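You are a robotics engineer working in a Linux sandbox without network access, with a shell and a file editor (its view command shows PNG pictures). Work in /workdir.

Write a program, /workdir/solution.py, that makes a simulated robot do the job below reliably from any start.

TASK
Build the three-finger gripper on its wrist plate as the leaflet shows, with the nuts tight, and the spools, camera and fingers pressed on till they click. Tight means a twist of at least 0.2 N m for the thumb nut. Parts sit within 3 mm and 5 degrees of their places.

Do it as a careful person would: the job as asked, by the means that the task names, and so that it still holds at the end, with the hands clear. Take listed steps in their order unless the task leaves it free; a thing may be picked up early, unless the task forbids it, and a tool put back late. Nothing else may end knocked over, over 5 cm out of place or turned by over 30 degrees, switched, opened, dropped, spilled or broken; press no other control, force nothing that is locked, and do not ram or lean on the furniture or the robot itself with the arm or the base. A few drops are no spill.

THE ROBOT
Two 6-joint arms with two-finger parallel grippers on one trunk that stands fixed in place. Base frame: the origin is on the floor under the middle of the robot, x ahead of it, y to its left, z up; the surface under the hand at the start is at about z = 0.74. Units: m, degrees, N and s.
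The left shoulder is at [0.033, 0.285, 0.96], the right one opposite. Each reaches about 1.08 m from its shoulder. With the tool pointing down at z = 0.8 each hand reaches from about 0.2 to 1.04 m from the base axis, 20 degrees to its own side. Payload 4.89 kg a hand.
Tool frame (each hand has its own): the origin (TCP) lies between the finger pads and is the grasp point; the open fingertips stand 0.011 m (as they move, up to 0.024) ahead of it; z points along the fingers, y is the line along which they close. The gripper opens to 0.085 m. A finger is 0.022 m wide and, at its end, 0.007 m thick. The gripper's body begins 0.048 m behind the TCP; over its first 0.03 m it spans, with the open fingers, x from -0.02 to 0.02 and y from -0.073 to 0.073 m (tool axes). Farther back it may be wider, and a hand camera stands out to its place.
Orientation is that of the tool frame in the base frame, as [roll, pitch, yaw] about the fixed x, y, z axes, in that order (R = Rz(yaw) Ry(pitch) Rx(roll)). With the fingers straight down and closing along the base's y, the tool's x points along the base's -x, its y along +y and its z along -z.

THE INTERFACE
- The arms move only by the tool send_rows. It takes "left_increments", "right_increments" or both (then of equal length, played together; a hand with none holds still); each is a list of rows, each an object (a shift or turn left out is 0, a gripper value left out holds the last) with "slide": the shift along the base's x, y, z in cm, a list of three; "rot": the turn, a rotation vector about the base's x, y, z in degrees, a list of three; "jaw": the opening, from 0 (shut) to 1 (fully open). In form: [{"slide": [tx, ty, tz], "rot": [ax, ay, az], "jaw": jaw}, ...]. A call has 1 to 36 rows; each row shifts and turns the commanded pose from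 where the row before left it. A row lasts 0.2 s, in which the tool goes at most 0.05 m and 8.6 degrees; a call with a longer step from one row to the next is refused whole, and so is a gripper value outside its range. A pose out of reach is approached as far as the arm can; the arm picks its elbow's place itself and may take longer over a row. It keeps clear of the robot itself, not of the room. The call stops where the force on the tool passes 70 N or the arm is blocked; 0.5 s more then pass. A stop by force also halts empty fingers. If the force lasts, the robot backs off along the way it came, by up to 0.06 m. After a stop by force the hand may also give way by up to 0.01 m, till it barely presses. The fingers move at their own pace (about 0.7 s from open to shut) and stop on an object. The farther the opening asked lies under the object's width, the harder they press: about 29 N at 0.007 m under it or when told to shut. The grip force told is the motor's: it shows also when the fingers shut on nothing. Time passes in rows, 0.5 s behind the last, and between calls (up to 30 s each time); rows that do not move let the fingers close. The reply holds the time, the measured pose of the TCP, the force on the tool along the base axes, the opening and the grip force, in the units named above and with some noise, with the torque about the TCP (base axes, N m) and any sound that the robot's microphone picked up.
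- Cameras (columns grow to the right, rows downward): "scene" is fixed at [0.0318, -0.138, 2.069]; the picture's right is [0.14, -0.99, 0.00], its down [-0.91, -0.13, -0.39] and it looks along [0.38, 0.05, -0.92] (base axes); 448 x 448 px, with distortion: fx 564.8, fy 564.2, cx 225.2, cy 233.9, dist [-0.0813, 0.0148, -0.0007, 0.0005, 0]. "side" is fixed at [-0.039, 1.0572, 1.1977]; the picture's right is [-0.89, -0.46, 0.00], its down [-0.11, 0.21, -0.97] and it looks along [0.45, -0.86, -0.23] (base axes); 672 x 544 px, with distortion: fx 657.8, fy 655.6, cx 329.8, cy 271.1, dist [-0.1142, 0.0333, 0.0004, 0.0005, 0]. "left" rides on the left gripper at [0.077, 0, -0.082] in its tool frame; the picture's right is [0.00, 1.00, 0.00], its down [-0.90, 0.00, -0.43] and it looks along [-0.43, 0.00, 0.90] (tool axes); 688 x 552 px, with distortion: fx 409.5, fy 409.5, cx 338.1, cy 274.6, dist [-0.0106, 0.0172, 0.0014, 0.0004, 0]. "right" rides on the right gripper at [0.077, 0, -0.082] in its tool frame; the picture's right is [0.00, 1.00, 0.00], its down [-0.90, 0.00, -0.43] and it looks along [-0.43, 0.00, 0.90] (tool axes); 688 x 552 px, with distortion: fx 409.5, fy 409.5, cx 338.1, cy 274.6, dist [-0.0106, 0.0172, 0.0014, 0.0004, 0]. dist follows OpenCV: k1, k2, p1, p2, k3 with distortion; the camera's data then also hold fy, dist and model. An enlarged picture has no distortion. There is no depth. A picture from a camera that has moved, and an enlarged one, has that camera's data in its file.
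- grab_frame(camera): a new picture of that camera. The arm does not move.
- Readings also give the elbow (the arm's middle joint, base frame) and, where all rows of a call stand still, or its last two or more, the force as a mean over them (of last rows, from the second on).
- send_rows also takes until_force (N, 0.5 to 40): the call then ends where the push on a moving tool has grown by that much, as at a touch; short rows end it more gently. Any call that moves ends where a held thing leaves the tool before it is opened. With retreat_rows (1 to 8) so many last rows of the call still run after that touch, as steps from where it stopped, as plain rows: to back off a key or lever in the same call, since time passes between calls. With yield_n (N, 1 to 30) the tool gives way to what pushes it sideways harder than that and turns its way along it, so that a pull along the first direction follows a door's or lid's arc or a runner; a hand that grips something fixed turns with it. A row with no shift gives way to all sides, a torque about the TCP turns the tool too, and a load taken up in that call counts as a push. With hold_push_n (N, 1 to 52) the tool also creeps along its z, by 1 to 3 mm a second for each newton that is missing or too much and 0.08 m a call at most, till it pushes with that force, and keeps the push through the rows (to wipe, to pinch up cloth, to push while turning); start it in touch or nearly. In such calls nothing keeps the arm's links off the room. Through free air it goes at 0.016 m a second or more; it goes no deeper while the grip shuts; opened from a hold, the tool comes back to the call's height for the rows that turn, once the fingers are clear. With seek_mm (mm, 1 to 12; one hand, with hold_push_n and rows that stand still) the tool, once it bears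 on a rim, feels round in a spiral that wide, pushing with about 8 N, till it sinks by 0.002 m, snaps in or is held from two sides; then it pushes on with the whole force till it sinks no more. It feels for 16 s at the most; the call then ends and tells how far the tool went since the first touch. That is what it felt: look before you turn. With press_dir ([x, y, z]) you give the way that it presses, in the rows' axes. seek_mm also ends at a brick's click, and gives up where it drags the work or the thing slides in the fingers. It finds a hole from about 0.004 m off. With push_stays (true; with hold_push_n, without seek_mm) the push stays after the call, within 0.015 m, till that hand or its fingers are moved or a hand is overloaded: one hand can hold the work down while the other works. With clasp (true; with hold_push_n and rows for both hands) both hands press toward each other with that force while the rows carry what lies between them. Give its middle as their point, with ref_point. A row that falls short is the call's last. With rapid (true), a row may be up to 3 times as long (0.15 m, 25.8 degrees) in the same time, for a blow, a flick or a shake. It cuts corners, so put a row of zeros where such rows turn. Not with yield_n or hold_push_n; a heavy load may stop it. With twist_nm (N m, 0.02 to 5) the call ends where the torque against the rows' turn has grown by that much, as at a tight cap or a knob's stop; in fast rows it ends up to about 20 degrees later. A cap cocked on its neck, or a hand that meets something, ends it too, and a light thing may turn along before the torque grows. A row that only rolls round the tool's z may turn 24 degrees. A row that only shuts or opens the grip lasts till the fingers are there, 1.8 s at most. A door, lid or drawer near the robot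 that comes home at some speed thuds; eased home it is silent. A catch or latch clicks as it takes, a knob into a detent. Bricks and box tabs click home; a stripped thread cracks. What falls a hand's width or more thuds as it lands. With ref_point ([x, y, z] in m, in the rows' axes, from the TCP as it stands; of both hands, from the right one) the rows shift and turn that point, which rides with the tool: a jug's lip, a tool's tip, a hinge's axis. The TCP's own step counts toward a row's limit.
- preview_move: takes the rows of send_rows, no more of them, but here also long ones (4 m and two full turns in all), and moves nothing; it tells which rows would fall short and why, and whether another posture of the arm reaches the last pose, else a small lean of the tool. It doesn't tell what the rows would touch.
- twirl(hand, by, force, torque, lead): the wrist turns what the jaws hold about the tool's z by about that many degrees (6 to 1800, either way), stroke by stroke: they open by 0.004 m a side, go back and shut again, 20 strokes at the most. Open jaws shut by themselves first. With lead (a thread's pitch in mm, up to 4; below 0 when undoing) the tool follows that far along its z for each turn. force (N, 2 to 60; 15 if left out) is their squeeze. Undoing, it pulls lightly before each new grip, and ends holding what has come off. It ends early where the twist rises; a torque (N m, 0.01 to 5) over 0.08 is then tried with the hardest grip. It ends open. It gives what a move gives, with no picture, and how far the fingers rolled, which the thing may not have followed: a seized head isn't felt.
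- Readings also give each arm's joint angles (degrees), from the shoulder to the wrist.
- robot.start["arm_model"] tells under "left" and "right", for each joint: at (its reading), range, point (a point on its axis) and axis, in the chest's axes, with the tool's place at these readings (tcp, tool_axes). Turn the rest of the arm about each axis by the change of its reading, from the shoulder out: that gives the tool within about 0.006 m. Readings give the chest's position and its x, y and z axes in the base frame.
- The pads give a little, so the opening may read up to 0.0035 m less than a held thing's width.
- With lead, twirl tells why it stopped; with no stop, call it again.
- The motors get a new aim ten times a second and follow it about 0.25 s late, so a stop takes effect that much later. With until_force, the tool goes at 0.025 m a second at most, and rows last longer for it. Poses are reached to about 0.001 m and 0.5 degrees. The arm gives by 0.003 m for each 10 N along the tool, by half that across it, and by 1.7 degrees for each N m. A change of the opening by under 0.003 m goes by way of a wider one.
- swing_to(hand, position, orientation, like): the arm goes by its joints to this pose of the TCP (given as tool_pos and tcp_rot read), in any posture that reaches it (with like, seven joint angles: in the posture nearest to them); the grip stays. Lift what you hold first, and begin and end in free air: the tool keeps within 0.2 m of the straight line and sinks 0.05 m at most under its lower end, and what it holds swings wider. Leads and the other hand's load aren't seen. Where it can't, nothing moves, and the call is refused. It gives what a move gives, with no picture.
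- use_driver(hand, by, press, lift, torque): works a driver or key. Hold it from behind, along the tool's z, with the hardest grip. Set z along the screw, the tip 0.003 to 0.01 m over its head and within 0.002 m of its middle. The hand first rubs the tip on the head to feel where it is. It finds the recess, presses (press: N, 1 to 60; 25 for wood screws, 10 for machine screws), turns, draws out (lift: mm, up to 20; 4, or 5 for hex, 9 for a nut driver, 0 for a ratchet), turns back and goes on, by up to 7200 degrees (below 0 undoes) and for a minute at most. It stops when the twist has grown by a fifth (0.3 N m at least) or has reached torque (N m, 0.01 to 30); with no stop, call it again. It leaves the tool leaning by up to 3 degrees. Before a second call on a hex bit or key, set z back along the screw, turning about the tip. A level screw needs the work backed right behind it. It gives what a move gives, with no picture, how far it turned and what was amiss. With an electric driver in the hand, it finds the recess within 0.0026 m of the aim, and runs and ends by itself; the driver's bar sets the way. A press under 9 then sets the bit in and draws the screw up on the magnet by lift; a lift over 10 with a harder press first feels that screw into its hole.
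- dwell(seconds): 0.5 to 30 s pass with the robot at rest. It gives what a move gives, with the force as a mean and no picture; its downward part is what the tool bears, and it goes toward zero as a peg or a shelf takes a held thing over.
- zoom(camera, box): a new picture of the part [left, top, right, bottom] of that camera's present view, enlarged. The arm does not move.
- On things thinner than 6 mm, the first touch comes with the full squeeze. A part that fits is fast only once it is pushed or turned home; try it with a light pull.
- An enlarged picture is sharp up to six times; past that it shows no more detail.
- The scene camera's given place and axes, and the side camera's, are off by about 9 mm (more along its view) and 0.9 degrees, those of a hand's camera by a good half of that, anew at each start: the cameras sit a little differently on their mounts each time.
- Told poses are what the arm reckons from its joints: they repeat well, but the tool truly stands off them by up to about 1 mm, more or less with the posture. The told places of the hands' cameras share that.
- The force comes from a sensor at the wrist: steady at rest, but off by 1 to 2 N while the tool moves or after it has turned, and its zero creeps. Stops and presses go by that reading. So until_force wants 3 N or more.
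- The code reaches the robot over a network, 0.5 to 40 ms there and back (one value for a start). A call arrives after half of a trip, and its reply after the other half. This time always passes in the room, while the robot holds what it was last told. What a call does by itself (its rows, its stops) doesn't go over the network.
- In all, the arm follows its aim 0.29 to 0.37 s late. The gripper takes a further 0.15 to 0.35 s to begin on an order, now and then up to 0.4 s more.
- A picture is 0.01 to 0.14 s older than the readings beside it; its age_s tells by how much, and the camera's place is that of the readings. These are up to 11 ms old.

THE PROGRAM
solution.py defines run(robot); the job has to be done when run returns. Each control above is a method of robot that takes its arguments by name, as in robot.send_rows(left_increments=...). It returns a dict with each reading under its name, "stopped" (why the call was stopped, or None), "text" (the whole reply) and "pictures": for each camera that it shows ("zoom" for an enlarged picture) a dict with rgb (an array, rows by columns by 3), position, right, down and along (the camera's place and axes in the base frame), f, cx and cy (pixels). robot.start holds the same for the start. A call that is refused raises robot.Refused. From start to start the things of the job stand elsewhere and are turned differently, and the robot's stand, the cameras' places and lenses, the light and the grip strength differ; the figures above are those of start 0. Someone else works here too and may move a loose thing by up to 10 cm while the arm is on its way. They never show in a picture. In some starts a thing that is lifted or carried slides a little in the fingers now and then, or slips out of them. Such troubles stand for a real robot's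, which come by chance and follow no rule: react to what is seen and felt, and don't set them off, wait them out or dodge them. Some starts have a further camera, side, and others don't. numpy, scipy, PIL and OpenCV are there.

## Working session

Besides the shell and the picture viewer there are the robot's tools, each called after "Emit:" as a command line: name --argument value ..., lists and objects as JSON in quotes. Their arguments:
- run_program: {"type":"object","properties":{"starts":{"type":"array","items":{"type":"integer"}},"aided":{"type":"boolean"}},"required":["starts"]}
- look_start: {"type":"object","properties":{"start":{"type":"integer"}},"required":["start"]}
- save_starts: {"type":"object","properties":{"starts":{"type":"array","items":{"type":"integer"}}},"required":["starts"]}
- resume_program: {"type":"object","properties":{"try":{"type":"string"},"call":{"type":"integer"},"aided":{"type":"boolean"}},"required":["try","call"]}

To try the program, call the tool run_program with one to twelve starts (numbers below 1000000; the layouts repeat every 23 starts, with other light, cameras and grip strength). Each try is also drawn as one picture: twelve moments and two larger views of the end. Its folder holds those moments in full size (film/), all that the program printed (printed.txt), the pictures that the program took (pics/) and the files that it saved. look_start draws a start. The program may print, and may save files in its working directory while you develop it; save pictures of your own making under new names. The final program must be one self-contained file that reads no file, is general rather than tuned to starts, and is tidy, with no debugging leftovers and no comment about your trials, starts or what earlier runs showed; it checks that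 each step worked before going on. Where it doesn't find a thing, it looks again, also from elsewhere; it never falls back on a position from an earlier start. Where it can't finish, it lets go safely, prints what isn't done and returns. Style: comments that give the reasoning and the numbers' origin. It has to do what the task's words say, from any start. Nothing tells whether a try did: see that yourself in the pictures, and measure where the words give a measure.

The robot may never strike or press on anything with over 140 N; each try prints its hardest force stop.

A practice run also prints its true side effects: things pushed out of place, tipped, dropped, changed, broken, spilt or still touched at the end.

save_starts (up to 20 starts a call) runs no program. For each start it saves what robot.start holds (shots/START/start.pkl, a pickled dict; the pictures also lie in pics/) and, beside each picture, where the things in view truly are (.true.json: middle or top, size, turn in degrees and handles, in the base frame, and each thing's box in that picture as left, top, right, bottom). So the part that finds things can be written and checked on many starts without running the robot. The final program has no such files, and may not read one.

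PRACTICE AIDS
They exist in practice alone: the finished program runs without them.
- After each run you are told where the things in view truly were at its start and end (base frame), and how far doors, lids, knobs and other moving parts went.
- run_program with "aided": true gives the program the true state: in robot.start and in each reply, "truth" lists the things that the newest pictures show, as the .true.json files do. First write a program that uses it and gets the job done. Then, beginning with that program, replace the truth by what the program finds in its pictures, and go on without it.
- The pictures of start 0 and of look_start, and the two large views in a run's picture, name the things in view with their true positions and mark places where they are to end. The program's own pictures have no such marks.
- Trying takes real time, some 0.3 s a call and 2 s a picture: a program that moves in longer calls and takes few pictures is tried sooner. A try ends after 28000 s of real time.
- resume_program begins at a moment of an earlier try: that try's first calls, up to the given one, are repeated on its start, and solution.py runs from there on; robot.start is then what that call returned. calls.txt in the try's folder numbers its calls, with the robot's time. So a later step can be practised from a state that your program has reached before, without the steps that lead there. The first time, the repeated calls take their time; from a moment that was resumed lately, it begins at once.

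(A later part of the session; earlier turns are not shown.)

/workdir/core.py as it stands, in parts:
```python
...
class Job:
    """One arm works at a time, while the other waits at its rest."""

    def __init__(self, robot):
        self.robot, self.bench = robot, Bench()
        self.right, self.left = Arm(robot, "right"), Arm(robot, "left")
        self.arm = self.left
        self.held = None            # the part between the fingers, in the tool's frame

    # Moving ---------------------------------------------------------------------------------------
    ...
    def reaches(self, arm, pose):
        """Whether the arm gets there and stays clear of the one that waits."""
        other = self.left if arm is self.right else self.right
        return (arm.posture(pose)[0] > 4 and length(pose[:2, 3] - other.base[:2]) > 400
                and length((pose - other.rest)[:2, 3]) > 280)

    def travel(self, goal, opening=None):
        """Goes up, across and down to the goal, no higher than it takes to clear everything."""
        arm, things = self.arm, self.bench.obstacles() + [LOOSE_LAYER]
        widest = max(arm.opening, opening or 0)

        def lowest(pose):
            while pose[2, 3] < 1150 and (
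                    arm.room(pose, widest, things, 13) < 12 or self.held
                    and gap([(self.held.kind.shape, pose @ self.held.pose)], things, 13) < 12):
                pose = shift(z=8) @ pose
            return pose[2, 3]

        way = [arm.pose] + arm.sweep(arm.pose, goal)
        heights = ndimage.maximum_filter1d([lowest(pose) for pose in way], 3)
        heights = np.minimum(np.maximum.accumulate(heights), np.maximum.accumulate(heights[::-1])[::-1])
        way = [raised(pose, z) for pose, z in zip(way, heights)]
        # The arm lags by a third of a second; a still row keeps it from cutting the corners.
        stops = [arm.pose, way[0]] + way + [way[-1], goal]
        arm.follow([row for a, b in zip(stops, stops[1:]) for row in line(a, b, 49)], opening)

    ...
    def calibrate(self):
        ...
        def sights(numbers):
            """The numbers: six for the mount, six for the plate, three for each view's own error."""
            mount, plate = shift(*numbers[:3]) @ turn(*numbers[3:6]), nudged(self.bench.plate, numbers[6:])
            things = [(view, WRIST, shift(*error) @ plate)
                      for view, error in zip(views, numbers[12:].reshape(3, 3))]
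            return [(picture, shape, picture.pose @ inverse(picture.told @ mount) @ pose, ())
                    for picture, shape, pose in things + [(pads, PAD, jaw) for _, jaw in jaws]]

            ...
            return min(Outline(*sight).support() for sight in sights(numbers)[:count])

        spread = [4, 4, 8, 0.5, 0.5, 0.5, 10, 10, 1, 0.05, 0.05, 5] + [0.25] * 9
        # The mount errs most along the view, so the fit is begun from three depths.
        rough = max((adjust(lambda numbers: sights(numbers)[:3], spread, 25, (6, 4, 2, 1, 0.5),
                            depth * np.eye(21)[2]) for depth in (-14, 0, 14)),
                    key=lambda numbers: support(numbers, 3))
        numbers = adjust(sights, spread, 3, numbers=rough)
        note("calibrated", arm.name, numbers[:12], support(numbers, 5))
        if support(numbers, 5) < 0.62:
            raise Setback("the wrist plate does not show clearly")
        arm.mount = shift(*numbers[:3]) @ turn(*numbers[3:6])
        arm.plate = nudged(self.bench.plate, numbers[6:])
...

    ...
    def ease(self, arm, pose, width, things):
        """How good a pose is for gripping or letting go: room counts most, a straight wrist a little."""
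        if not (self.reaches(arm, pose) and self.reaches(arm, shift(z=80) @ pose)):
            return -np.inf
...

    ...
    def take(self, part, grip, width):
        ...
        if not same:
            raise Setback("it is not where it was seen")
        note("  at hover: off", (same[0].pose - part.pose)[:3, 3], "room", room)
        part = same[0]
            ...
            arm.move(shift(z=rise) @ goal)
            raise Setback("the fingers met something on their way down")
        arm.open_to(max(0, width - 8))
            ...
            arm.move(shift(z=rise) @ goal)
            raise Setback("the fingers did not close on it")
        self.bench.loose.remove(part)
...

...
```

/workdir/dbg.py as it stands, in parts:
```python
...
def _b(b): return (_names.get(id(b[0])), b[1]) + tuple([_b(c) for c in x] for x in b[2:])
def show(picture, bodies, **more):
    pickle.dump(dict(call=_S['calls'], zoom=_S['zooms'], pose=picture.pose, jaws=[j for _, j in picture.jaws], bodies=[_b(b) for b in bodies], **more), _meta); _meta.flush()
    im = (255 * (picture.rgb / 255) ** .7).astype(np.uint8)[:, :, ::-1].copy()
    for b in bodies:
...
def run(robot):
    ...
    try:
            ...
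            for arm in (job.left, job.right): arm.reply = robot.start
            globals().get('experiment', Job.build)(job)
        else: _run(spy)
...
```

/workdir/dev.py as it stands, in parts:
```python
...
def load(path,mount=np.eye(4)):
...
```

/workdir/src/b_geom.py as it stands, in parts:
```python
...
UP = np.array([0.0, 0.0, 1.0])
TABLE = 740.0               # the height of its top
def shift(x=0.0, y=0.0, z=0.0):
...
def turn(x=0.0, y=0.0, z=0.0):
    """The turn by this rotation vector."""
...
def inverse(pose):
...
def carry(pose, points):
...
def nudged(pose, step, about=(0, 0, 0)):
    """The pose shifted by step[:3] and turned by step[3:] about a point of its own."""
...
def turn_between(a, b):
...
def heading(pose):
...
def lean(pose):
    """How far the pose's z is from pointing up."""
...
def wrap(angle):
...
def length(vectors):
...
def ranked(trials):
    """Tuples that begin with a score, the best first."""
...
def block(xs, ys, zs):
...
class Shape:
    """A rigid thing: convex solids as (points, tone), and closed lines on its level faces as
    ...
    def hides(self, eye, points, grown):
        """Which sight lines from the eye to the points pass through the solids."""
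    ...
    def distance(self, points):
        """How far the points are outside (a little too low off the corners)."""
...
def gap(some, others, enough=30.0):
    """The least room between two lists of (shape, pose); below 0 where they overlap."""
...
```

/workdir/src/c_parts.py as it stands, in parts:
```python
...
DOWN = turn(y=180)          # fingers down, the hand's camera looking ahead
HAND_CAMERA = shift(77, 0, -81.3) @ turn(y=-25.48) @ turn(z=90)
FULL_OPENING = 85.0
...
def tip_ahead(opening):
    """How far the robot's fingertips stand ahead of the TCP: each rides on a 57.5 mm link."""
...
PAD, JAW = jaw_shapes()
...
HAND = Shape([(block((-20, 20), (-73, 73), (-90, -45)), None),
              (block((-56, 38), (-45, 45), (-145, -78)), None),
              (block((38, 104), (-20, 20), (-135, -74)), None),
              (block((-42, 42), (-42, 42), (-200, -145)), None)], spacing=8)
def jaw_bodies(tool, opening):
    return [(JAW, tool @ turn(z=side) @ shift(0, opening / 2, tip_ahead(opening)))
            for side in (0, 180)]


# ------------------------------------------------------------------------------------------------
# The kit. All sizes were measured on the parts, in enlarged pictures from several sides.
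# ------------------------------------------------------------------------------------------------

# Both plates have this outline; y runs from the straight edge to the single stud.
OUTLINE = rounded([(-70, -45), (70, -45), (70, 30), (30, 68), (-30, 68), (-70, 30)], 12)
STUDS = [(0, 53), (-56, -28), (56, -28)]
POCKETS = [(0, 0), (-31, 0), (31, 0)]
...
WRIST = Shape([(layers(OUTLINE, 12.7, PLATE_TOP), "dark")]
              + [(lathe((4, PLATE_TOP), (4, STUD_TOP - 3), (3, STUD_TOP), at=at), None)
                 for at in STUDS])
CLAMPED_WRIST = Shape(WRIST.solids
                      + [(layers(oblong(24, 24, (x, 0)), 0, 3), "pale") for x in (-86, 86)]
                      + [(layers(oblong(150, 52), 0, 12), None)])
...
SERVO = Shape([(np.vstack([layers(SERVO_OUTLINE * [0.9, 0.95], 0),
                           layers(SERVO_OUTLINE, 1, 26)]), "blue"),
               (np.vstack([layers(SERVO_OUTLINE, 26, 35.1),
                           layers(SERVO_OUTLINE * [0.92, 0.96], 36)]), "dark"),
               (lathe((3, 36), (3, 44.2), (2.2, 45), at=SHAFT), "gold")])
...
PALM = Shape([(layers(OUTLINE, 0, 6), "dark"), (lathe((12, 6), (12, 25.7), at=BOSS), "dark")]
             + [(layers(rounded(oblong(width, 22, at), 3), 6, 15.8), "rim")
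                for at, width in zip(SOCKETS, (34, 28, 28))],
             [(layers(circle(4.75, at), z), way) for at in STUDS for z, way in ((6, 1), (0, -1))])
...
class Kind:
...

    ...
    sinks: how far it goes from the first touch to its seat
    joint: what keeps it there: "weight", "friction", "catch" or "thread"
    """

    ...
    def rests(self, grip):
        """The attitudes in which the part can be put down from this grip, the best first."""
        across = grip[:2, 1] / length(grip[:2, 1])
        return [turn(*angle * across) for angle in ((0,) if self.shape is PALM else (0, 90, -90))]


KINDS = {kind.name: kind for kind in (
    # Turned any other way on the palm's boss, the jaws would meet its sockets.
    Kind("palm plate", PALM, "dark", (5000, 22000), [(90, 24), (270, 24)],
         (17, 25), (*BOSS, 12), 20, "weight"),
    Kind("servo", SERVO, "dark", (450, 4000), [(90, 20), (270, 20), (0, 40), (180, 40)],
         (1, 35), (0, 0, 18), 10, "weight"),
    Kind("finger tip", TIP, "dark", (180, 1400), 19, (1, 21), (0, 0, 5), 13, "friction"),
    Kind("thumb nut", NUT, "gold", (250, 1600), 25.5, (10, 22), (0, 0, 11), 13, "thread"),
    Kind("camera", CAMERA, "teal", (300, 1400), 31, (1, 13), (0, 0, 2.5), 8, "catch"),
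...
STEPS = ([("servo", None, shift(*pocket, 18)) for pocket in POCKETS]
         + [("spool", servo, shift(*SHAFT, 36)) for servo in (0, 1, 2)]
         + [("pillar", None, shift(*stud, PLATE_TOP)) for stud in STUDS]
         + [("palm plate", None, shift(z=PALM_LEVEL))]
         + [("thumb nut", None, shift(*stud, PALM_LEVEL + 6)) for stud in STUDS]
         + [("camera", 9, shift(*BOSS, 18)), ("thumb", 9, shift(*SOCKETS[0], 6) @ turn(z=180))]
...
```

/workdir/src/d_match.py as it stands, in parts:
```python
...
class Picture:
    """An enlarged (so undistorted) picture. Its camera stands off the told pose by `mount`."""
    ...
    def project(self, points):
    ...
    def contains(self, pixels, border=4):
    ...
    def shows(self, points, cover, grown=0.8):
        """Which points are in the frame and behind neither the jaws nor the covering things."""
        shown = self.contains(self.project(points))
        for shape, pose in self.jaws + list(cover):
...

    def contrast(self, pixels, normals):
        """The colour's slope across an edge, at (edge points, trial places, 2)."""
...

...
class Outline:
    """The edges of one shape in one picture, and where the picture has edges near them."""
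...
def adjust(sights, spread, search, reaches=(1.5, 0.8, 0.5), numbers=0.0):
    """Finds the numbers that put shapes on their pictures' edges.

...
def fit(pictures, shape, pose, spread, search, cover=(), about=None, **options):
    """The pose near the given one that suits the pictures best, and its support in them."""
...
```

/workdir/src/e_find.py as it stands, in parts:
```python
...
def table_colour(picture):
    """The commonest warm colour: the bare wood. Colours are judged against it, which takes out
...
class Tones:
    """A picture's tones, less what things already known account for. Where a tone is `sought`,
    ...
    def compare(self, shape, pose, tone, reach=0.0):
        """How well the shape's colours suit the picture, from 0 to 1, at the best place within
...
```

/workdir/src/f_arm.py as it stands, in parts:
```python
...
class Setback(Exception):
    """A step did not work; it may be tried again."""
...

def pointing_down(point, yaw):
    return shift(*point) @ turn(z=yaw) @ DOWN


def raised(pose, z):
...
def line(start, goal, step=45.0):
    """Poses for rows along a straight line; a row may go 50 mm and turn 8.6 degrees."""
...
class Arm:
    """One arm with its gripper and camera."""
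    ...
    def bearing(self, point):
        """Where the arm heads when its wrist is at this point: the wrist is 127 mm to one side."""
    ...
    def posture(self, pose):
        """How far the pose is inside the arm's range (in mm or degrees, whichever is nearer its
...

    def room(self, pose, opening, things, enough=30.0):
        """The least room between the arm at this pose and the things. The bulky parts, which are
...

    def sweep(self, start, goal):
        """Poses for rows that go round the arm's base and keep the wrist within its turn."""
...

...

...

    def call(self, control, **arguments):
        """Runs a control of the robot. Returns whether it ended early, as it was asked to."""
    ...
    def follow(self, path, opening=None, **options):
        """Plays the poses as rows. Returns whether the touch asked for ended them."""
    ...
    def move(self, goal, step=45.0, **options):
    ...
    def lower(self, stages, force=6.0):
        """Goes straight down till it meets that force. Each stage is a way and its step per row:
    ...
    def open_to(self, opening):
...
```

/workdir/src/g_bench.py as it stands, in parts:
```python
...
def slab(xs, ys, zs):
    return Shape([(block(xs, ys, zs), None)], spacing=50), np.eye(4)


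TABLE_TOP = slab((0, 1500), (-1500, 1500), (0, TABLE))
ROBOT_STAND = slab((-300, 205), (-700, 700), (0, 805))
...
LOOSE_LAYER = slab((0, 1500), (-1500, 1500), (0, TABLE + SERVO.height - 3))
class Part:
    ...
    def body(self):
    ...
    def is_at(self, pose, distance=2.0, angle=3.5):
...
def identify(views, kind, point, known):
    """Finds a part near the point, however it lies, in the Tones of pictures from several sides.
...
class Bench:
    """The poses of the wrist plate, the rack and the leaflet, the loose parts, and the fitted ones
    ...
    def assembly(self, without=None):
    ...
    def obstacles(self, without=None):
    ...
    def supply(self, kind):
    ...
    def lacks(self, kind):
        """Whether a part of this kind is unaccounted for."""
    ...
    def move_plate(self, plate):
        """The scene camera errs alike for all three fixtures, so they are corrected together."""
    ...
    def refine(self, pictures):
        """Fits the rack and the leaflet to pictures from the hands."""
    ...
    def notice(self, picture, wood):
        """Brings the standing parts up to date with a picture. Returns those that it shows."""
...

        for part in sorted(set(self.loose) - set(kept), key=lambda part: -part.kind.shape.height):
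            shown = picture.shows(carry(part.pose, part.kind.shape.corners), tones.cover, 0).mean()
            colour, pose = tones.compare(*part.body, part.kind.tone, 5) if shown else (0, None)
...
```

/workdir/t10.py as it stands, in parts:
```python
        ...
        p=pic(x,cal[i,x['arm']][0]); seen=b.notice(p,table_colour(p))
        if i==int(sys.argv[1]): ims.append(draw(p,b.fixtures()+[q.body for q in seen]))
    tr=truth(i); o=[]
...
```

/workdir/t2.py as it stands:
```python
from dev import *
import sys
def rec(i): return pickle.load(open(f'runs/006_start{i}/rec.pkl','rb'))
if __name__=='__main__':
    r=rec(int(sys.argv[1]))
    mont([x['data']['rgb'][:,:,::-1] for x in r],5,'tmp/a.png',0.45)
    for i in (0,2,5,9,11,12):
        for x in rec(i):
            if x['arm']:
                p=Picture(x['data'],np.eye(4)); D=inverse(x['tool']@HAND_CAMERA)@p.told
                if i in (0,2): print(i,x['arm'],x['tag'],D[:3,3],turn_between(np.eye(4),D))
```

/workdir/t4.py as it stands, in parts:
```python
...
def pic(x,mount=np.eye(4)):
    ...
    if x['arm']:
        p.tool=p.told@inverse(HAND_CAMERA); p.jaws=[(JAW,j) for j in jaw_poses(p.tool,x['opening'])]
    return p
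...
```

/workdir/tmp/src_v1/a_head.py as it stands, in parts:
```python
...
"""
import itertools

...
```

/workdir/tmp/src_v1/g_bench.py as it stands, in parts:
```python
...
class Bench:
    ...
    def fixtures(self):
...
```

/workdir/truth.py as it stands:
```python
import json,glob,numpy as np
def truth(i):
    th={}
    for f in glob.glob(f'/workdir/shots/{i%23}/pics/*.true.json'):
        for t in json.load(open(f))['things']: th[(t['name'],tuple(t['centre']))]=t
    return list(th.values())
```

```bash
cd /workdir && python3 - <<'E'
def sub(path, a, b, count=1):
    s=open(path).read(); assert a in s, (path,a); open(path,'w').write(s.replace(a,b,count))
sub('src/g_bench.py','''        for part in sorted(set(self.loose) - set(kept), key=lambda part: -part.kind.shape.height):
''','''        standing = [part for part in self.loose if part.standing]
        for part in sorted(standing, key=lambda part: -part.kind.shape.height):
''')
f='src/d_match.py'; s=open(f).read()
a=s.index('        shown = self.contains(self.project(points))'); b=s.index('    def contrast(')
s=s[:a]+'''        return (self.contains(self.project(points))
                & in_sight(self.pose[:3, 3], points, self.jaws + list(cover), grown))

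'''+s[b:]
open(f,'w').write(s)
open('src/b_geom.py','a').write('''

def in_sight(eye, points, things, grown=0.0):
    """Which of the points no (shape, pose) hides from the eye."""
    shown = np.ones(len(points), bool)
    for shape, pose in things:
        back = inverse(pose)
        start, ends = carry(back, eye), carry(back, points)
        miss = length(np.cross(shape.middle - start, ends - start)) / length(ends - start)
        near = shown & (miss < shape.radius + grown)
        if near.any():
            shown[near] = ~shape.hides(start, ends[near], grown)
    return shown


def grounded(shape, pose):
    """The pose raised or lowered till the shape rests on the table."""
    return shift(z=TABLE - carry(pose, shape.corners)[:, 2].min()) @ pose
''')
sub('src/c_parts.py','''            for side in (0, 180)]

''','''            for side in (0, 180)]


def hand_room(tool, opening, things, enough):
    """The least room between the hand and the things. Its bulky part is known only roughly, and
    gets a margin."""
    return min(gap(jaw_bodies(tool, opening), things, enough),
               gap([(HAND, tool)], things, enough + 5) - 5)

''')
f='src/f_arm.py'; s=open(f).read()
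a=s.index('    def room('); b=s.index('    def sweep(')
s=s[:a]+'''    def room(self, pose, opening, things, enough):
        """The least room between the arm at this pose and the things. Its joints are 60 mm in
        radius, and get a margin."""
        bones = self.posture(pose)[1]
        return min(hand_room(pose, opening, things, enough),
                   *(shape.distance(carry(inverse(at), bones)).min() - 72 for shape, at in things))

'''+s[b:]
open(f,'w').write(s)
E
cat > src/h_job.py <<'E'


# ------------------------------------------------------------------------------------------------
# The job
# ------------------------------------------------------------------------------------------------

def note(*words):
    pass


def show(picture, bodies, **more):
    pass


NUT_TORQUE = 0.3            # N m: half again as much as is asked for
STEEPEST = 62               # tilted farther than this, the wrist comes too near the table
# Wide pictures of these places, counted from the wrist plate, cover the table within reach.
SURVEY = [(130, 300), (-130, 300), (130, 0), (130, -330), (-130, -330), (-130, 0)]


def way_out(tool):
    """The most nearly upward direction in which the pads slide past what is between them."""
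    way = UP - tool[2, 1] * tool[:3, 1]
    return way / length(way)


def widest(tool, width, things):
    """How wide the jaws may open round a part without touching its neighbours."""
    return width + max((11, 8, 5), key=lambda extra: hand_room(tool, width + extra, things, 1.8))


class Job:
    """One arm works at a time, while the other waits at its rest."""

    def __init__(self, robot):
        self.robot, self.bench = robot, Bench()
        self.right, self.left = Arm(robot, "right"), Arm(robot, "left")
        self.arm = self.left
        self.held = None            # the part between the fingers, in the tool's frame
        self.fast = False           # whether the part of the present step has been made fast
        self.last_seen = None       # where to begin looking for a part that has gone missing
        self.tried = []             # the tool's poses at the present step's grips so far

    # Moving ---------------------------------------------------------------------------------------

    def use(self, arm):
        if arm is not self.arm:
            self.travel(self.arm.rest)
        self.arm = arm

    def reaches(self, arm, pose):
        """Whether the arm gets there and stays clear of the one that waits."""
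        other = self.left if arm is self.right else self.right
        hand = carry(pose, [(0, 0, 0), (0, 0, -242)])[:, :2]
        return (arm.posture(pose)[0] > 4 and length(hand - other.base[:2]).min() > 400
                and length(hand - other.rest[:2, 3]).min() > 280)

    def clear_height(self, pose, opening):
        """The least height, from the pose upward, at which arm and load have room to travel."""
        things, held = self.bench.obstacles() + [LOOSE_LAYER], self.held
        while pose[2, 3] < TABLE + 410 and (
                self.arm.room(pose, opening, things, 13) < 12
                or held and gap([(held.kind.shape, pose @ held.pose)], things, 13) < 12):
            pose = shift(z=8) @ pose
        return pose[2, 3]

    def travel(self, goal, opening=None):
        """Goes up, across and down to the goal, no higher than it takes to clear everything."""
        arm = self.arm
        way = [arm.pose] + arm.sweep(arm.pose, goal)
        heights = ndimage.maximum_filter1d(
            [self.clear_height(pose, max(arm.opening, opening or 0)) for pose in way], 3)
        heights = np.minimum(np.maximum.accumulate(heights),
                             np.maximum.accumulate(heights[::-1])[::-1])
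        way = [raised(pose, z) for pose, z in zip(way, heights)]
        # The arm lags by a third of a second; a still row keeps it from cutting the corners.
        stops = [arm.pose, way[0]] + way + [way[-1], goal]
        arm.follow([row for a, b in zip(stops, stops[1:]) for row in line(a, b, 49)], opening)
        if length((arm.pose - goal)[:3, 3]) > 8:
            raise Setback("the arm fell short")

    def over(self, point, height, yaw):
        """Goes above a point with open jaws, or as near to that as the arm reaches."""
        arm, point = self.arm, np.array([point[0], point[1], TABLE + height])
        inward = (arm.base + [480, -150 * arm.side, 0] - point) * [1, 1, 0]
        for share in np.linspace(0, 1, 40):
            goal = pointing_down(point + share * inward, yaw)
            if self.reaches(arm, goal):
                goal = raised(goal, self.clear_height(goal, FULL_OPENING))
                if self.reaches(arm, goal):
                    break
        self.travel(goal, FULL_OPENING)

    # Looking --------------------------------------------------------------------------------------

    def calibrate(self, swing):
        """Finds how the hand's camera sits on its mount from three views of the wrist plate and one
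        of the robot's own finger pads. Returns the plate's pose as this arm reckons it."""
        arm, bench, views = self.arm, self.bench, []
        for yaw, height in ((0, 250), (-60, 190), (60, 190)):
            centre = carry(bench.plate, (0, 10, 45))
            self.over(centre, height, arm.bearing(centre) + yaw + swing)
            views.append(arm.picture(centre, 220 if views else 300))
            if not yaw:
                arm.wood = table_colour(views[0])
                tones = Tones(views[0], arm.wood)
                bench.move_plate(tones.compare(CLAMPED_WRIST, bench.plate, "dark", 70)[1])
        arm.open_to(35)
        pads = arm.picture(carry(arm.pose, (5, 0, 5)), 90)
        jaws, pads.jaws = pads.jaws, []

        def sights(numbers):
            """The numbers: six for the mount, six for the plate, three for each view's own error."""
            mount, plate = nudged(np.eye(4), numbers), nudged(bench.plate, numbers[6:])
            things = [(view, WRIST, shift(*error) @ plate)
                      for view, error in zip(views, numbers[12:].reshape(3, 3))]
            return [(picture, shape, picture.pose @ inverse(picture.told @ mount) @ pose, ())
                    for picture, shape, pose in things + [(pads, PAD, jaw) for _, jaw in jaws]]

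        def support(numbers, count):
            return min(Outline(*sight).support() for sight in sights(numbers)[:count])

        spread = [4, 4, 8, 0.5, 0.5, 0.5, 10, 10, 1, 0.05, 0.05, 5] + [0.25] * 9
        # The mount errs most along the view, so the fit is begun from three depths.
        rough = max((adjust(lambda numbers: sights(numbers)[:3], spread, 25, (6, 4, 2, 1, 0.5),
                            depth * np.eye(21)[2]) for depth in (-14, 0, 14)),
                    key=lambda numbers: support(numbers, 3))
        numbers = adjust(sights, spread, 3, numbers=rough)
        note("calibrated", arm.name, numbers[:12], support(numbers, 5))
        if support(numbers, 5) < 0.62:
            raise Setback("the wrist plate does not show clearly")
        arm.mount = nudged(np.eye(4), numbers)
        return nudged(bench.plate, numbers[6:])

    def prepare(self):
        """Finds the fixtures, calibrates both hands' cameras and surveys the table."""
        bench, survey, place = self.bench, [], None
        for arm in (self.left, self.right):
            arm.follow(arm.sweep(arm.pose, arm.rest))
        rows, columns = self.robot.start["pictures"]["scene"]["rgb"].shape[:2]

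        def overview(border):
            box = [border, border, columns - border, rows - border]
            bench.overview(Picture(self.robot.zoom(camera="scene", box=box)["pictures"]["zoom"]))

        first_that_works(overview, (0, 30, 60))
        for arm, spots in ((self.left, SURVEY[:2]), (self.right, SURVEY[2:])):
            self.use(arm)
            plate = first_that_works(self.calibrate, (0, 25, -25))
            # Both arms are made to agree on where the plate is.
            place = np.r_[plate[:2, 3], TABLE] if place is None else place
            arm.error = place - plate[:3, 3]
            note("error", arm.error)
            bench.move_plate(shift(*arm.error) @ plate)
            for spot in spots:
                self.over(place + [*spot, 0], 300, 0)
                survey.append((arm.picture(place + [*spot, 0], 520), arm.wood))
        bench.refine([picture for picture, _ in survey])
        for picture, wood in survey:
            seen = bench.notice(picture, wood)
            show(picture, [part.body for part in seen])
        self.last_seen = place
        note("found", len(bench.loose))

    def views(self, point, height, width):
        """Slanting pictures of a place from three sides, by the arm on whose side it is."""
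        self.use(self.left if point[1] > 120 else self.right)
        for swing in (0, -100, 100):
            yaw = self.arm.bearing(point) + swing
            self.over(point - carry(turn(z=yaw), (80, 0, 0)), point[2] - TABLE + height, yaw)
            yield self.arm.picture(point, width)

    def examine(self, kind, point):
        """Looks closely at a place, and notes the part of that kind if one lies there."""
        known = self.bench.obstacles()
        views = [Tones(picture, self.arm.wood, known, kind.side_tone)
                 for picture in self.views(point, 140, 2.5 * kind.shape.radius + 110)]
        score, part = identify(views, kind, point, known)
        note("  examined", kind.name, point, score, part and part.pose[:3, 3], part and lean(part.pose))
        for tones in views:
            show(tones.picture, [(*part.body, known)] if part else [], examine=(kind.name, point, self.arm.wood), known=known)
        if score > 1:
            self.bench.loose.append(part)

    def search(self, kind):
        """Looks for a missing part: where it was last, on the assembly, then all over the table."""
        bench, suspects = self.bench, []
        places = sorted((bench.plate[:3, 3] + [*spot, 0] for spot in SURVEY + [(0, 0)]),
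                        key=lambda place: length(place - self.last_seen))
        for place in [np.r_[self.last_seen[:2], TABLE]] + places:
            for picture in self.views(place, 260, 480):
                known = bench.supply(kind)
                for part in bench.notice(picture, self.arm.wood):
                    # One picture doesn't tell for sure which way up a part has landed.
                    if part.kind is kind and not any(part.is_at(old.pose, 8, 10) for old in known):
                        bench.loose.remove(part)
                tones = Tones(picture, self.arm.wood, bench.obstacles(), kind.side_tone)
                show(picture, [], search=(kind.name, place, self.arm.wood), known=bench.obstacles())
                for spot, radius, _ in tones.spots(kind.side_tone, 12, 40):
                    if (radius < 1.5 * kind.shape.radius and bench.lacks(kind)
                            and all(length(spot - other) > 25 for other in suspects)):
                        suspects.append(spot)
                        self.examine(kind, spot)
                if not bench.lacks(kind):
                    return

    def gauge(self, picture):
        """Measures how the held part sits between the fingers. Returns whether it shows there."""
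        held, tool = self.held, self.arm.pose
        pads = carry(inverse(held.pose), (0, 0, 15))
        spin = 0 if held.kind.round else 1

        def sights(numbers):
            return [(picture, held.kind.shape, tool @ nudged(held.pose, numbers, pads), ())]

        # One picture tells depth poorly, so a slide is believed only where it shows plainly.
        firm = adjust(sights, [0.7, 0.5, 0.4, 0.3, 0.4, spin], 3)
        slid = adjust(sights, [4, 0.5, 4, 0.3, 6, spin], 9, (4, 2.5, 1.5, 0.8, 0.5))
        supports = [Outline(*sights(numbers)[0]).support() for numbers in (firm, slid)]
        plain = supports[1] > supports[0] and length(slid[:3]) + abs(slid[4]) / 3 > 2.2
        note("  in hand", firm, slid, np.array(supports), "SLID" * int(plain))
        held.pose = nudged(held.pose, (slid if plain else firm) * (max(supports) > 0.45), pads)
        return max(supports) > 0.45

    def sight(self, kind, seat, cover):
        """The part of that kind that sits on or above the seat, if a look from any side shows one."""
        shape = kind.shape
        middle, width = carry(seat, shape.middle), 2.2 * shape.radius + 70
        spread = [0.3, 0.3, 4, 0.5, 0.5, 0 if kind.round else 1]
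        for picture in itertools.chain([self.arm.picture(middle, width)],
                                       self.views(middle, 110, width)):
            pose, support = max((fit([picture], shape, shift(z=height) @ seat, spread, 0, cover,
                                     reaches=(2.5, 1.5, 0.8, 0.5)) for height in (0, 4, 8, 12)),
                                key=lambda found: found[1])
            note("  seen", (pose - seat)[:3, 3], turn_between(seat, pose), support)
            show(picture, [(shape, pose, cover)])
            if support > 0.62 and Outline(picture, shape, pose, cover).share > 0.3:
                return Part(kind, pose)
        return None

    # Choosing grips -------------------------------------------------------------------------------

    def ease(self, arm, tool, width, things):
        """How good a pose is for gripping or letting go: room counts most, a straight wrist a
        little, and it is better not to repeat what has been tried."""
        if not (self.reaches(arm, tool) and self.reaches(arm, shift(z=80) @ tool)):
            return -np.inf
        room = arm.room(tool, width + 5, things, 5)
        if room < 1 or arm.room(tool, width, [TABLE_TOP], 1) < 1:
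            return -np.inf
        twist = wrap(heading(tool) - arm.bearing(tool[:3, 3]))
        repeats = sum(length((tool - old)[:3, 3]) < 12 and length(turn_between(tool, old)) < 25
                      for old in self.tried)
        return (room + hand_room(tool, width + 11, things, 5)) / 2 - (twist / 100) ** 2 - repeats

    def plan_fit(self, arm, part, seat):
        """The best way for this arm to take a part straight to its seat: its merit, the grip, its
        width, and by how much a round part is best turned on the way."""
        kind, things = part.kind, self.bench.obstacles(part)
        takes, leaves = (np.array([self.ease(arm, pose @ grip, width, things)
                                   for grip, width in kind.grips]) for pose in (part.pose, seat))
        # The camera should see the part just before it is gripped.
        points = carry(part.pose, kind.shape.corners[::5])
        takes -= [6 * np.mean(~in_sight((part.pose @ grip @ HAND_CAMERA)[:3, 3] + 45 * UP, points,
                                        things)) for grip, _ in kind.grips]
        merits = np.minimum.outer(takes, leaves) + 0.3 * np.add.outer(takes, leaves)
        if not kind.round:
            merits[~np.eye(len(takes), dtype=bool)] = -np.inf
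        (grip, width), (other, _) = (kind.grips[k] for k in divmod(merits.argmax(), len(takes)))
        return merits.max(), grip, width, other @ inverse(grip)

    def plan_shift(self, arm, part):
        """The best way for this arm to take a part so as to stand it up elsewhere, or else to lay
        it on its side: its merit, the grip and its width. The hand tilts one way to take the
        part and the other way to leave it, which turns the part by a right angle."""
        kind, things = part.kind, self.bench.obstacles(part)
        options = [(-np.inf, None, None)]
        for (frame, width, waist), pitch in itertools.product(kind.pinches, range(-180, 180, 10)):
            grip = frame @ turn(y=pitch) @ shift(z=tip_ahead(width) - 9) @ DOWN
            rests = [rest for rest in kind.rests(grip) if lean(rest @ grip @ DOWN) < STEEPEST]
            if not (rests and lean(part.pose @ grip @ DOWN) < STEEPEST
                    and self.reaches(arm, part.pose @ grip)):
                continue
            # The pads are drawn back till they clear what is under them, at both ends of the way.
            for pose, under in 2 * [(part.pose, things + [TABLE_TOP]), (rests[0], [TABLE_TOP])]:
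                lack = 2.5 - hand_room(pose @ grip, width + 5, under, 2.5)
                grip = shift(*lack * pose[2, :3]) @ grip
            x, _, z = carry(inverse(grip) @ frame, np.outer(np.arange(waist) - waist / 2, UP)).T
            contact = np.sum((abs(x) < 10) & (z < tip_ahead(width) - 1.5))
            if contact >= 5 and hand_room(grip, width + 6, [(kind.shape, np.eye(4))], 2) > 1.5:
                tool = part.pose @ grip
                tilts = np.array([lean(tool @ DOWN), lean(rests[0] @ grip @ DOWN)])
                options.append((self.ease(arm, tool, width, things) + min(contact, 14) / 2
                                - 12 * abs(tool[2, 1]) - np.sum((tilts / 35) ** 2)
                                - lean(rests[0]) / 5, grip, width))
        return ranked(options)[0]

    def plan_rest(self):
        """The best pose in which to put the held part down: on a free spot that the right arm,
        which always reaches the wrist plate, can take it from."""
        arm, kind, grip = self.arm, self.held.kind, inverse(self.held.pose)
        things = self.bench.obstacles()
        rest = max(kind.rests(grip), key=lambda rest: (
            hand_room(rest @ grip, arm.opening, [TABLE_TOP], 0)
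            - max(0, lean(rest @ grip @ DOWN) - STEEPEST - 5)))
        rest = shift(*-carry(rest, kind.shape.middle)[:2]) @ rest
        spots = block(range(340, 780, 35), self.bench.plate[1, 3] + np.arange(-350, 351, 35),
                      [TABLE + 5])
        free = np.min([shape.distance(carry(inverse(pose), spots)) for shape, pose in things], 0)
        merits = np.minimum(free - kind.shape.radius, 70) / 10 - length(spots - arm.pose[:3, 3]) / 150
        spots = [(merit, spot) for merit, spot in ranked(zip(merits, spots))
                 if all(self.reaches(hand, pointing_down(spot + [0, 50, 0], 0))
                        for hand in (arm, self.right))]
        options = [(-np.inf, None)]
        for (merit, spot), yaw in itertools.product(spots[:12], range(0, 360, 30)):
            pose = shift(*spot[:2]) @ turn(z=yaw) @ rest
            if gap([(kind.shape, pose)], things, 8) >= 8:
                tool = shift(z=2) @ pose @ grip
                options.append((merit + self.ease(arm, tool, arm.opening + 8, things), pose))
        pose = ranked(options)[0][1]
        if pose is None:
            raise Setback("there is no room to put it down")
        return pose

    # Handling -------------------------------------------------------------------------------------

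    def take(self, part, grip, width):
        arm, bench, kind = self.arm, self.bench, part.kind
        tool = part.pose @ grip
        self.last_seen = part.middle
        self.tried.append(tool)
        opening = widest(tool, width, bench.obstacles(part))
        top = max(carry(part.pose, kind.shape.corners)[:, 2].max(), TABLE + SERVO.height - 3)
        fingertips = min(carry(pose, PAD.corners)[:, 2].min() for _, pose in jaw_bodies(tool, width))
        out = way_out(tool)
        back = shift(*out * (top + 13 - fingertips) / out[2])
        self.travel(back @ tool, opening)

        # It may have been moved meanwhile, so it is looked at once more.
        picture = arm.picture(part.middle, 2.2 * kind.shape.radius + 110)
        seen = bench.notice(picture, arm.wood)
        same = [other for other in bench.supply(kind) if other.is_at(part.pose, 6, 8)]
        if not same:
            show(picture, [other.body for other in seen])
            raise Setback("it is not where it was seen")
        bench.loose.remove(same[0])
        pose = same[0].pose
        if not part.standing:
            pose, support = fit([picture], kind.shape, pose, [1.5, 1.5, 0, 0, 0, 2], 0,
                                bench.obstacles(), reaches=(2.5, 1.5, 0.8, 0.5))
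            note("  stray support", support)
            if support < 0.25:
                raise Setback("it is not where it was seen")
        note("  at hover: off", (pose - part.pose)[:3, 3], "open", opening - width, "" if same[0] in seen else "UNSEEN")
        show(picture, [(kind.shape, pose)])
        tool = pose @ grip
        try:
            arm.move(shift(*-8 * out) @ back @ tool)
            if arm.move(tool, 5, until_force=6) and length((arm.pose - tool)[:3, 3]) > 1.5:
                raise Setback("the fingers met something on their way down")
            arm.open_to(width - 8)          # 7 mm under its width gives the full squeeze
            if abs(arm.opening - width) > 2.5:
                raise Setback("the fingers did not close on it")
        except Setback:
            arm.open_to(opening)
            arm.move(back @ tool)
            raise
        self.held = Part(kind, inverse(arm.pose) @ pose)
        if not part.standing and arm.move(back @ arm.pose, 5, until_force=12):
            self.let_go()
            raise Setback("it is stuck")

    def let_go(self):
        """Opens the jaws and draws them off the part. Returns the part as it was left."""
        arm, part = self.arm, Part(self.held.kind, self.arm.pose @ self.held.pose)
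        self.held, self.last_seen = None, part.middle
        if arm.asked < arm.opening - 2:
            arm.open_to(widest(arm.pose, arm.opening, self.bench.obstacles()))
        out = way_out(arm.pose)
        tips = carry(arm.pose, [(x, 0, tip_ahead(arm.opening)) for x in (-11, 11)])
        way = (carry(part.pose, part.kind.shape.corners) @ out).max() - (tips @ out).min() + 13
        arm.move(shift(*way * out) @ arm.pose, 20)
        return part

    def put_down(self):
        """Puts the held part on the table. Returns it as it was left."""
        arm, shape = self.arm, self.held.kind.shape
        for _ in range(4):
            pose = self.plan_rest()
            note("  put down at", pose[:3, 3], "lean", lean(pose), "tilt", lean(pose @ inverse(self.held.pose) @ DOWN))
            self.travel(shift(z=55) @ pose @ inverse(self.held.pose))
            picture = arm.picture(carry(pose, shape.middle) + 25 * UP, 2.2 * shape.radius + 150)
            self.gauge(picture)
            show(picture, [(shape, arm.pose @ self.held.pose)])
            picture.jaws.append((shape, arm.pose @ self.held.pose))
            self.bench.notice(picture, arm.wood)
            tool, things = pose @ inverse(self.held.pose), self.bench.obstacles()
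            if min(gap([(shape, pose)], things), hand_room(tool, arm.opening + 5, things, 3)) >= 2:
                arm.move(shift(z=50) @ tool)
                arm.lower([(42, 5), (18, 1)], 4)
                note("  down", (arm.pose - tool)[:3, 3], turn_between(tool, arm.pose))
                if arm.pose[2, 3] < tool[2, 3] + 8:
                    return self.let_go()
            self.tried += 5 * [tool]
        raise Setback("it could not be put down")

    # Fitting --------------------------------------------------------------------------------------

    def clicked(self):
        """Whether a catch has snapped, and has not popped open again."""
        return self.arm.heard.rfind("snap") > self.arm.heard.rfind("pop")

    def press(self, home):
        """Lowers the held part, with the tool at `home` when it is seated. Returns whether it went
        as far as it should: a nut till it meets the thread, 8 mm short of its seat."""
        arm, kind = self.arm, self.held.kind
        forced = kind.joint in ("catch", "friction")

        def height():
            return arm.pose[2, 3] - home[2, 3] - 8 * (kind.joint == "thread")

        arm.move(shift(z=kind.sinks + 3) @ home)
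        arm.heard = ""
        arm.lower([(8, 1), (kind.sinks - 13, 5), (14, 1)], 7 if forced else 4)
        note("  touch", (arm.pose - home)[:3, 3], turn_between(home, arm.pose))
        if height() > 2 and not self.clicked():
            arm.follow([arm.pose] * 3, hold_push_n=10, seek_mm=3)
            note("  seek", (arm.pose - home)[:3, 3], turn_between(home, arm.pose))
        if forced and not self.clicked():
            # No harder than this: from about 20 N on, the part would slide up between the pads.
            arm.lower([(height() + 7, 0.7)], 13)
            note("  push", (arm.pose - home)[:3, 3], turn_between(home, arm.pose))
        if kind.joint == "catch":
            # Where no click was heard, a light pull tells whether it has caught.
            return self.clicked() or height() < 2 and arm.move(shift(z=4) @ arm.pose, 0.5,
                                                               until_force=4)
        return height() < 2

    def tighten(self, seat):
        """Runs the held nut down its thread. Returns whether the twist rose to the torque."""
        arm, kind = self.arm, self.held.kind
        # The hand has to turn about the stud itself, also where the nut has slid between the pads.
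        tool = shift(*seat[:3, 3] + 8 * UP) @ turn(z=heading(arm.pose)) @ kind.grips[0][0]
        if length((tool - arm.pose)[:3, 3]) > 1.5 or lean(arm.pose @ DOWN) > 1.5:
            arm.open_to(arm.opening + 8)
            arm.move(tool, 2)
        self.held.pose = inverse(kind.grips[0][0])
        # The 8 mm are six and a half turns of the M8 thread, and a call makes about three.
        for _ in range(5):
            stopped = arm.call("twirl", hand=arm.name, by=1800, lead=1.25, torque=NUT_TORQUE)
            arm.asked = arm.opening
            note("  twirl", (arm.pose - tool)[:3, 3])
            if stopped:
                break
        return "rose to the torque" in (arm.reply["stopped"] or "")

    def insert(self, step, spin):
        arm, bench, held = self.arm, self.bench, self.held
        _, host, target = STEPS[step]
        shape, seat = held.kind.shape, bench.seat(step) @ spin
        for _ in range(3):
            self.travel(shift(z=held.kind.sinks + 13) @ seat @ inverse(held.pose))
            # One picture shows both the part and what takes it, so the camera's errors cancel.
            low = carry(arm.pose @ held.pose, (0, 0, min(shape.height, 60) / 2 - 8))
            picture = arm.picture(low, 360 if shape is PALM else 2.2 * min(shape.radius, 40) + 70)
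            if not self.gauge(picture):
                raise Setback("it does not sit between the fingers as it should")
            carrier = (WRIST, bench.plate) if host is None else bench.fitted[host].body
            cover = [(shape, arm.pose @ held.pose)] + [body for body in bench.assembly()
                                                       if body[1] is not carrier[1]]
            pose, support = fit([picture], *carrier, [0.7, 0.7, 0, 0, 0, 0.3], 0, cover)
            note("  host", (pose - carrier[1])[:3, 3], support)
            show(picture, [cover[0], (carrier[0], pose, cover)])
            seat = (pose if support > 0.5 else carrier[1]) @ target @ spin
            home = seat @ inverse(held.pose)
            self.tried.append(home)
            if arm.room(home, arm.opening + 3, bench.obstacles(), 1) < 0:
                raise Setback("it has slid too far between the fingers")
            if self.press(home):
                self.fast = held.kind.joint != "thread" or self.tighten(seat)
                self.let_go()
                return
        raise Setback("it does not go into its place")

    def advance(self, kind, step):
        """Fits a part of that kind or, where none can be fitted as it lies, puts one ready."""
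        bench = self.bench
        if bench.lacks(kind):
            self.search(kind)
        parts = bench.supply(kind)
        if not parts:
            raise Setback("it is nowhere to be seen")
        # One that has fallen may lie in the way, so it comes first.
        for choice in ([part for part in parts if not part.standing], parts):
            pairs = list(itertools.product((self.right, self.left), choice))
            for plan in (lambda arm, part: self.plan_fit(arm, part, bench.seat(step)),
                         lambda arm, part: (*self.plan_shift(arm, part), None)):
                options = [(*plan(arm, part), arm, part) for arm, part in pairs]
                options = [option for option in options if option[0] > -np.inf]
                if options:
                    merit, grip, width, spin, arm, part = max(
                        options, key=lambda option: option[0] + 3 * (option[4] is self.arm))
                    note(kind.name, arm.name, part.pose[:3, 3], "merit", merit, "width", width, "yaw", heading(part.pose @ grip), "tilt", lean(part.pose @ grip @ DOWN), "SHIFT" * (spin is None))
                    self.use(arm)
                    self.take(part, grip, width)
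                    return bench.loose.append(self.put_down()) if spin is None else self.insert(step, spin)
        raise Setback("the fingers cannot get at it")

    def step(self, step):
        """Does one of the leaflet's steps, and sees that it is done."""
        bench, kind = self.bench, KINDS[STEPS[step][0]]
        seat = bench.seat(step)
        self.fast, self.tried = kind.joint == "weight", []
        for _ in range(10):
            try:
                if self.held:
                    self.put_down()
                self.advance(kind, step)
            except Setback as why:
                print(f"{kind.name}: {why}")
                note("  SETBACK", why, self.arm.pose[:3, 3])
                if isinstance(why, Dropped) and self.held:
                    self.let_go()
            if not self.held and length((self.last_seen - seat[:3, 3])[:2]) < 25:
                part = self.sight(kind, seat, bench.assembly())
                if part and self.fast and part.is_at(seat):
                    bench.fitted[step] = Part(kind, seat)
                    return
                bench.loose += [part] if part else []
        raise Setback(f"the {kind.name} could not be fitted")

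    def build(self):
        for step in range(len(STEPS)):
            if step not in self.bench.fitted:
                self.step(step)

    def withdraw(self):
        if self.held:
            self.put_down()
        self.travel(self.arm.rest)


def run(robot):
    job = Job(robot)
    try:
        job.prepare()
        job.build()
    except Setback as why:
        print("Stopped:", why)
    job.withdraw()
    missing = [name for step, (name, _, _) in enumerate(STEPS) if step not in job.bench.fitted]
    print("Not fitted: " + ", ".join(missing) if missing else "The gripper is built.")
E
python3 - <<'E'
def sub(path, a, b, count=1):
    s=open(path).read(); assert a in s, (path,a); open(path,'w').write(s.replace(a,b,count))
sub('/workdir/src/f_arm.py','''def pointing_down(''','''def first_that_works(action, choices):
    for choice in choices[:-1]:
        with contextlib.suppress(Setback):
            return action(choice)
    return action(choices[-1])


def pointing_down(''')
sub('/workdir/src/a_head.py','import itertools','import contextlib\nimport itertools')
sub('/workdir/src/c_parts.py','''        """The attitudes in which the part can be put down from this grip, the best first."""
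        across = grip[:2, 1] / length(grip[:2, 1])
        return [turn(*angle * across) for angle in ((0,) if self.shape is PALM else (0, 90, -90))]
''','''        """Poses on the table that the part can be turned to in this grip, the best first."""
        across = grip[:2, 1] / length(grip[:2, 1])
        return [grounded(self.shape, turn(*angle * across))
                for angle in ((0,) if self.shape is PALM else (0, 90, -90))]
''')
sub('/workdir/src/g_bench.py','''    return Shape([(block(xs, ys, zs), None)], spacing=50), np.eye(4)


TABLE_TOP = slab((0, 1500), (-1500, 1500), (0, TABLE))''','''    return Shape([(block(xs, ys, zs), None)], spacing=1000), np.eye(4)


TABLE_TOP = slab((-1500, 1500), (-1500, 1500), (0, TABLE))''')
sub('/workdir/dbg.py','''def show(picture, bodies, **more):
''','''def show(picture, bodies, **more):
    if 'known' in more: more['known'] = [_b(b) for b in more['known'] if id(b[0]) in _names]
''')
sub('/workdir/dbg.py',"globals().get('experiment', Job.build)(job)","globals().get('experiment', lambda j: (j.build(), j.withdraw()))(job)")
sub('/workdir/t10.py',"b.fixtures()+","")
E
./build.sh dbg.py && python3 t10.py 0 2 5 9 11 12 2>&1 | cut -c1-420 | sed -e 's/finger tip/tip/g' -e "s/'//g" -e 's/thumb nut/nut/g'
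```

```text
Traceback (most recent call last):
  File "/workdir/t10.py", line 8, in <module>
    p=pic(x,cal[i,x[arm]][0]); seen=b.notice(p,table_colour(p))
  File "/workdir/t4.py", line 6, in pic
    p.tool=p.told@inverse(HAND_CAMERA); p.jaws=[(JAW,j) for j in jaw_poses(p.tool,x[opening])]
                                                                 ^^^^^^^^^
NameError: name jaw_poses is not defined. Did you mean: jaw_bodies?
```

```bash
cd /workdir && sed -i "s/\[(JAW,j) for j in jaw_poses(p.tool,x\['opening'\])\]/jaw_bodies(p.tool,x['opening'])/" t4.py && cat > t10.py <<'E'
from t4 import *
from truth import truth
import collections
cal=pickle.load(open('tmp/cal.pkl','rb')); ims=[]
for i in map(int,sys.argv[1:]):
    r=rec(i); b=Bench(); t0=time.time(); ok=b.overview(pic(r[0])); b.move_plate(shift(z=1)@cal[i,'right'][1]); t1=time.time()
    for x in r:
        if x['tag']!='survey': continue
        p=pic(x,cal[i,x['arm']][0]); seen=b.notice(p,table_colour(p))
    tr=truth(i); es=[]
    for q in b.loose:
        t=min(tr,key=lambda t:length(1000*np.array(t['centre'][:2])-q.pose[:2,3])); e=length(1000*np.array(t['centre'][:2])-q.pose[:2,3])
        if q.kind.tone not in('red','teal'): es.append((round(e,1),q.kind.name))
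    print(i,len(b.loose),'lacks',[k for k in KINDS if b.lacks(KINDS[k])],max(es),round(time.time()-t1,1))
    job=None; pickle.dump((b.plate,b.rack,b.leaflet,[(q.kind.name,q.pose) for q in b.loose]),open(f'tmp/bench{i}.pkl','wb'))
E
python3 t10.py 0 2 5 9 11 12 2>&1 | cut -c1-220
```

```text
0 20 lacks [] (np.float64(10.7), 'palm plate') 4.0
2 18 lacks ['servo'] (np.float64(11.4), 'palm plate') 4.7
5 20 lacks [] (np.float64(10.9), 'palm plate') 3.8
9 20 lacks [] (np.float64(11.0), 'palm plate') 4.9
11 20 lacks [] (np.float64(12.2), 'palm plate') 5.4
12 19 lacks ['servo'] (np.float64(11.9), 'palm plate') 4.5
```

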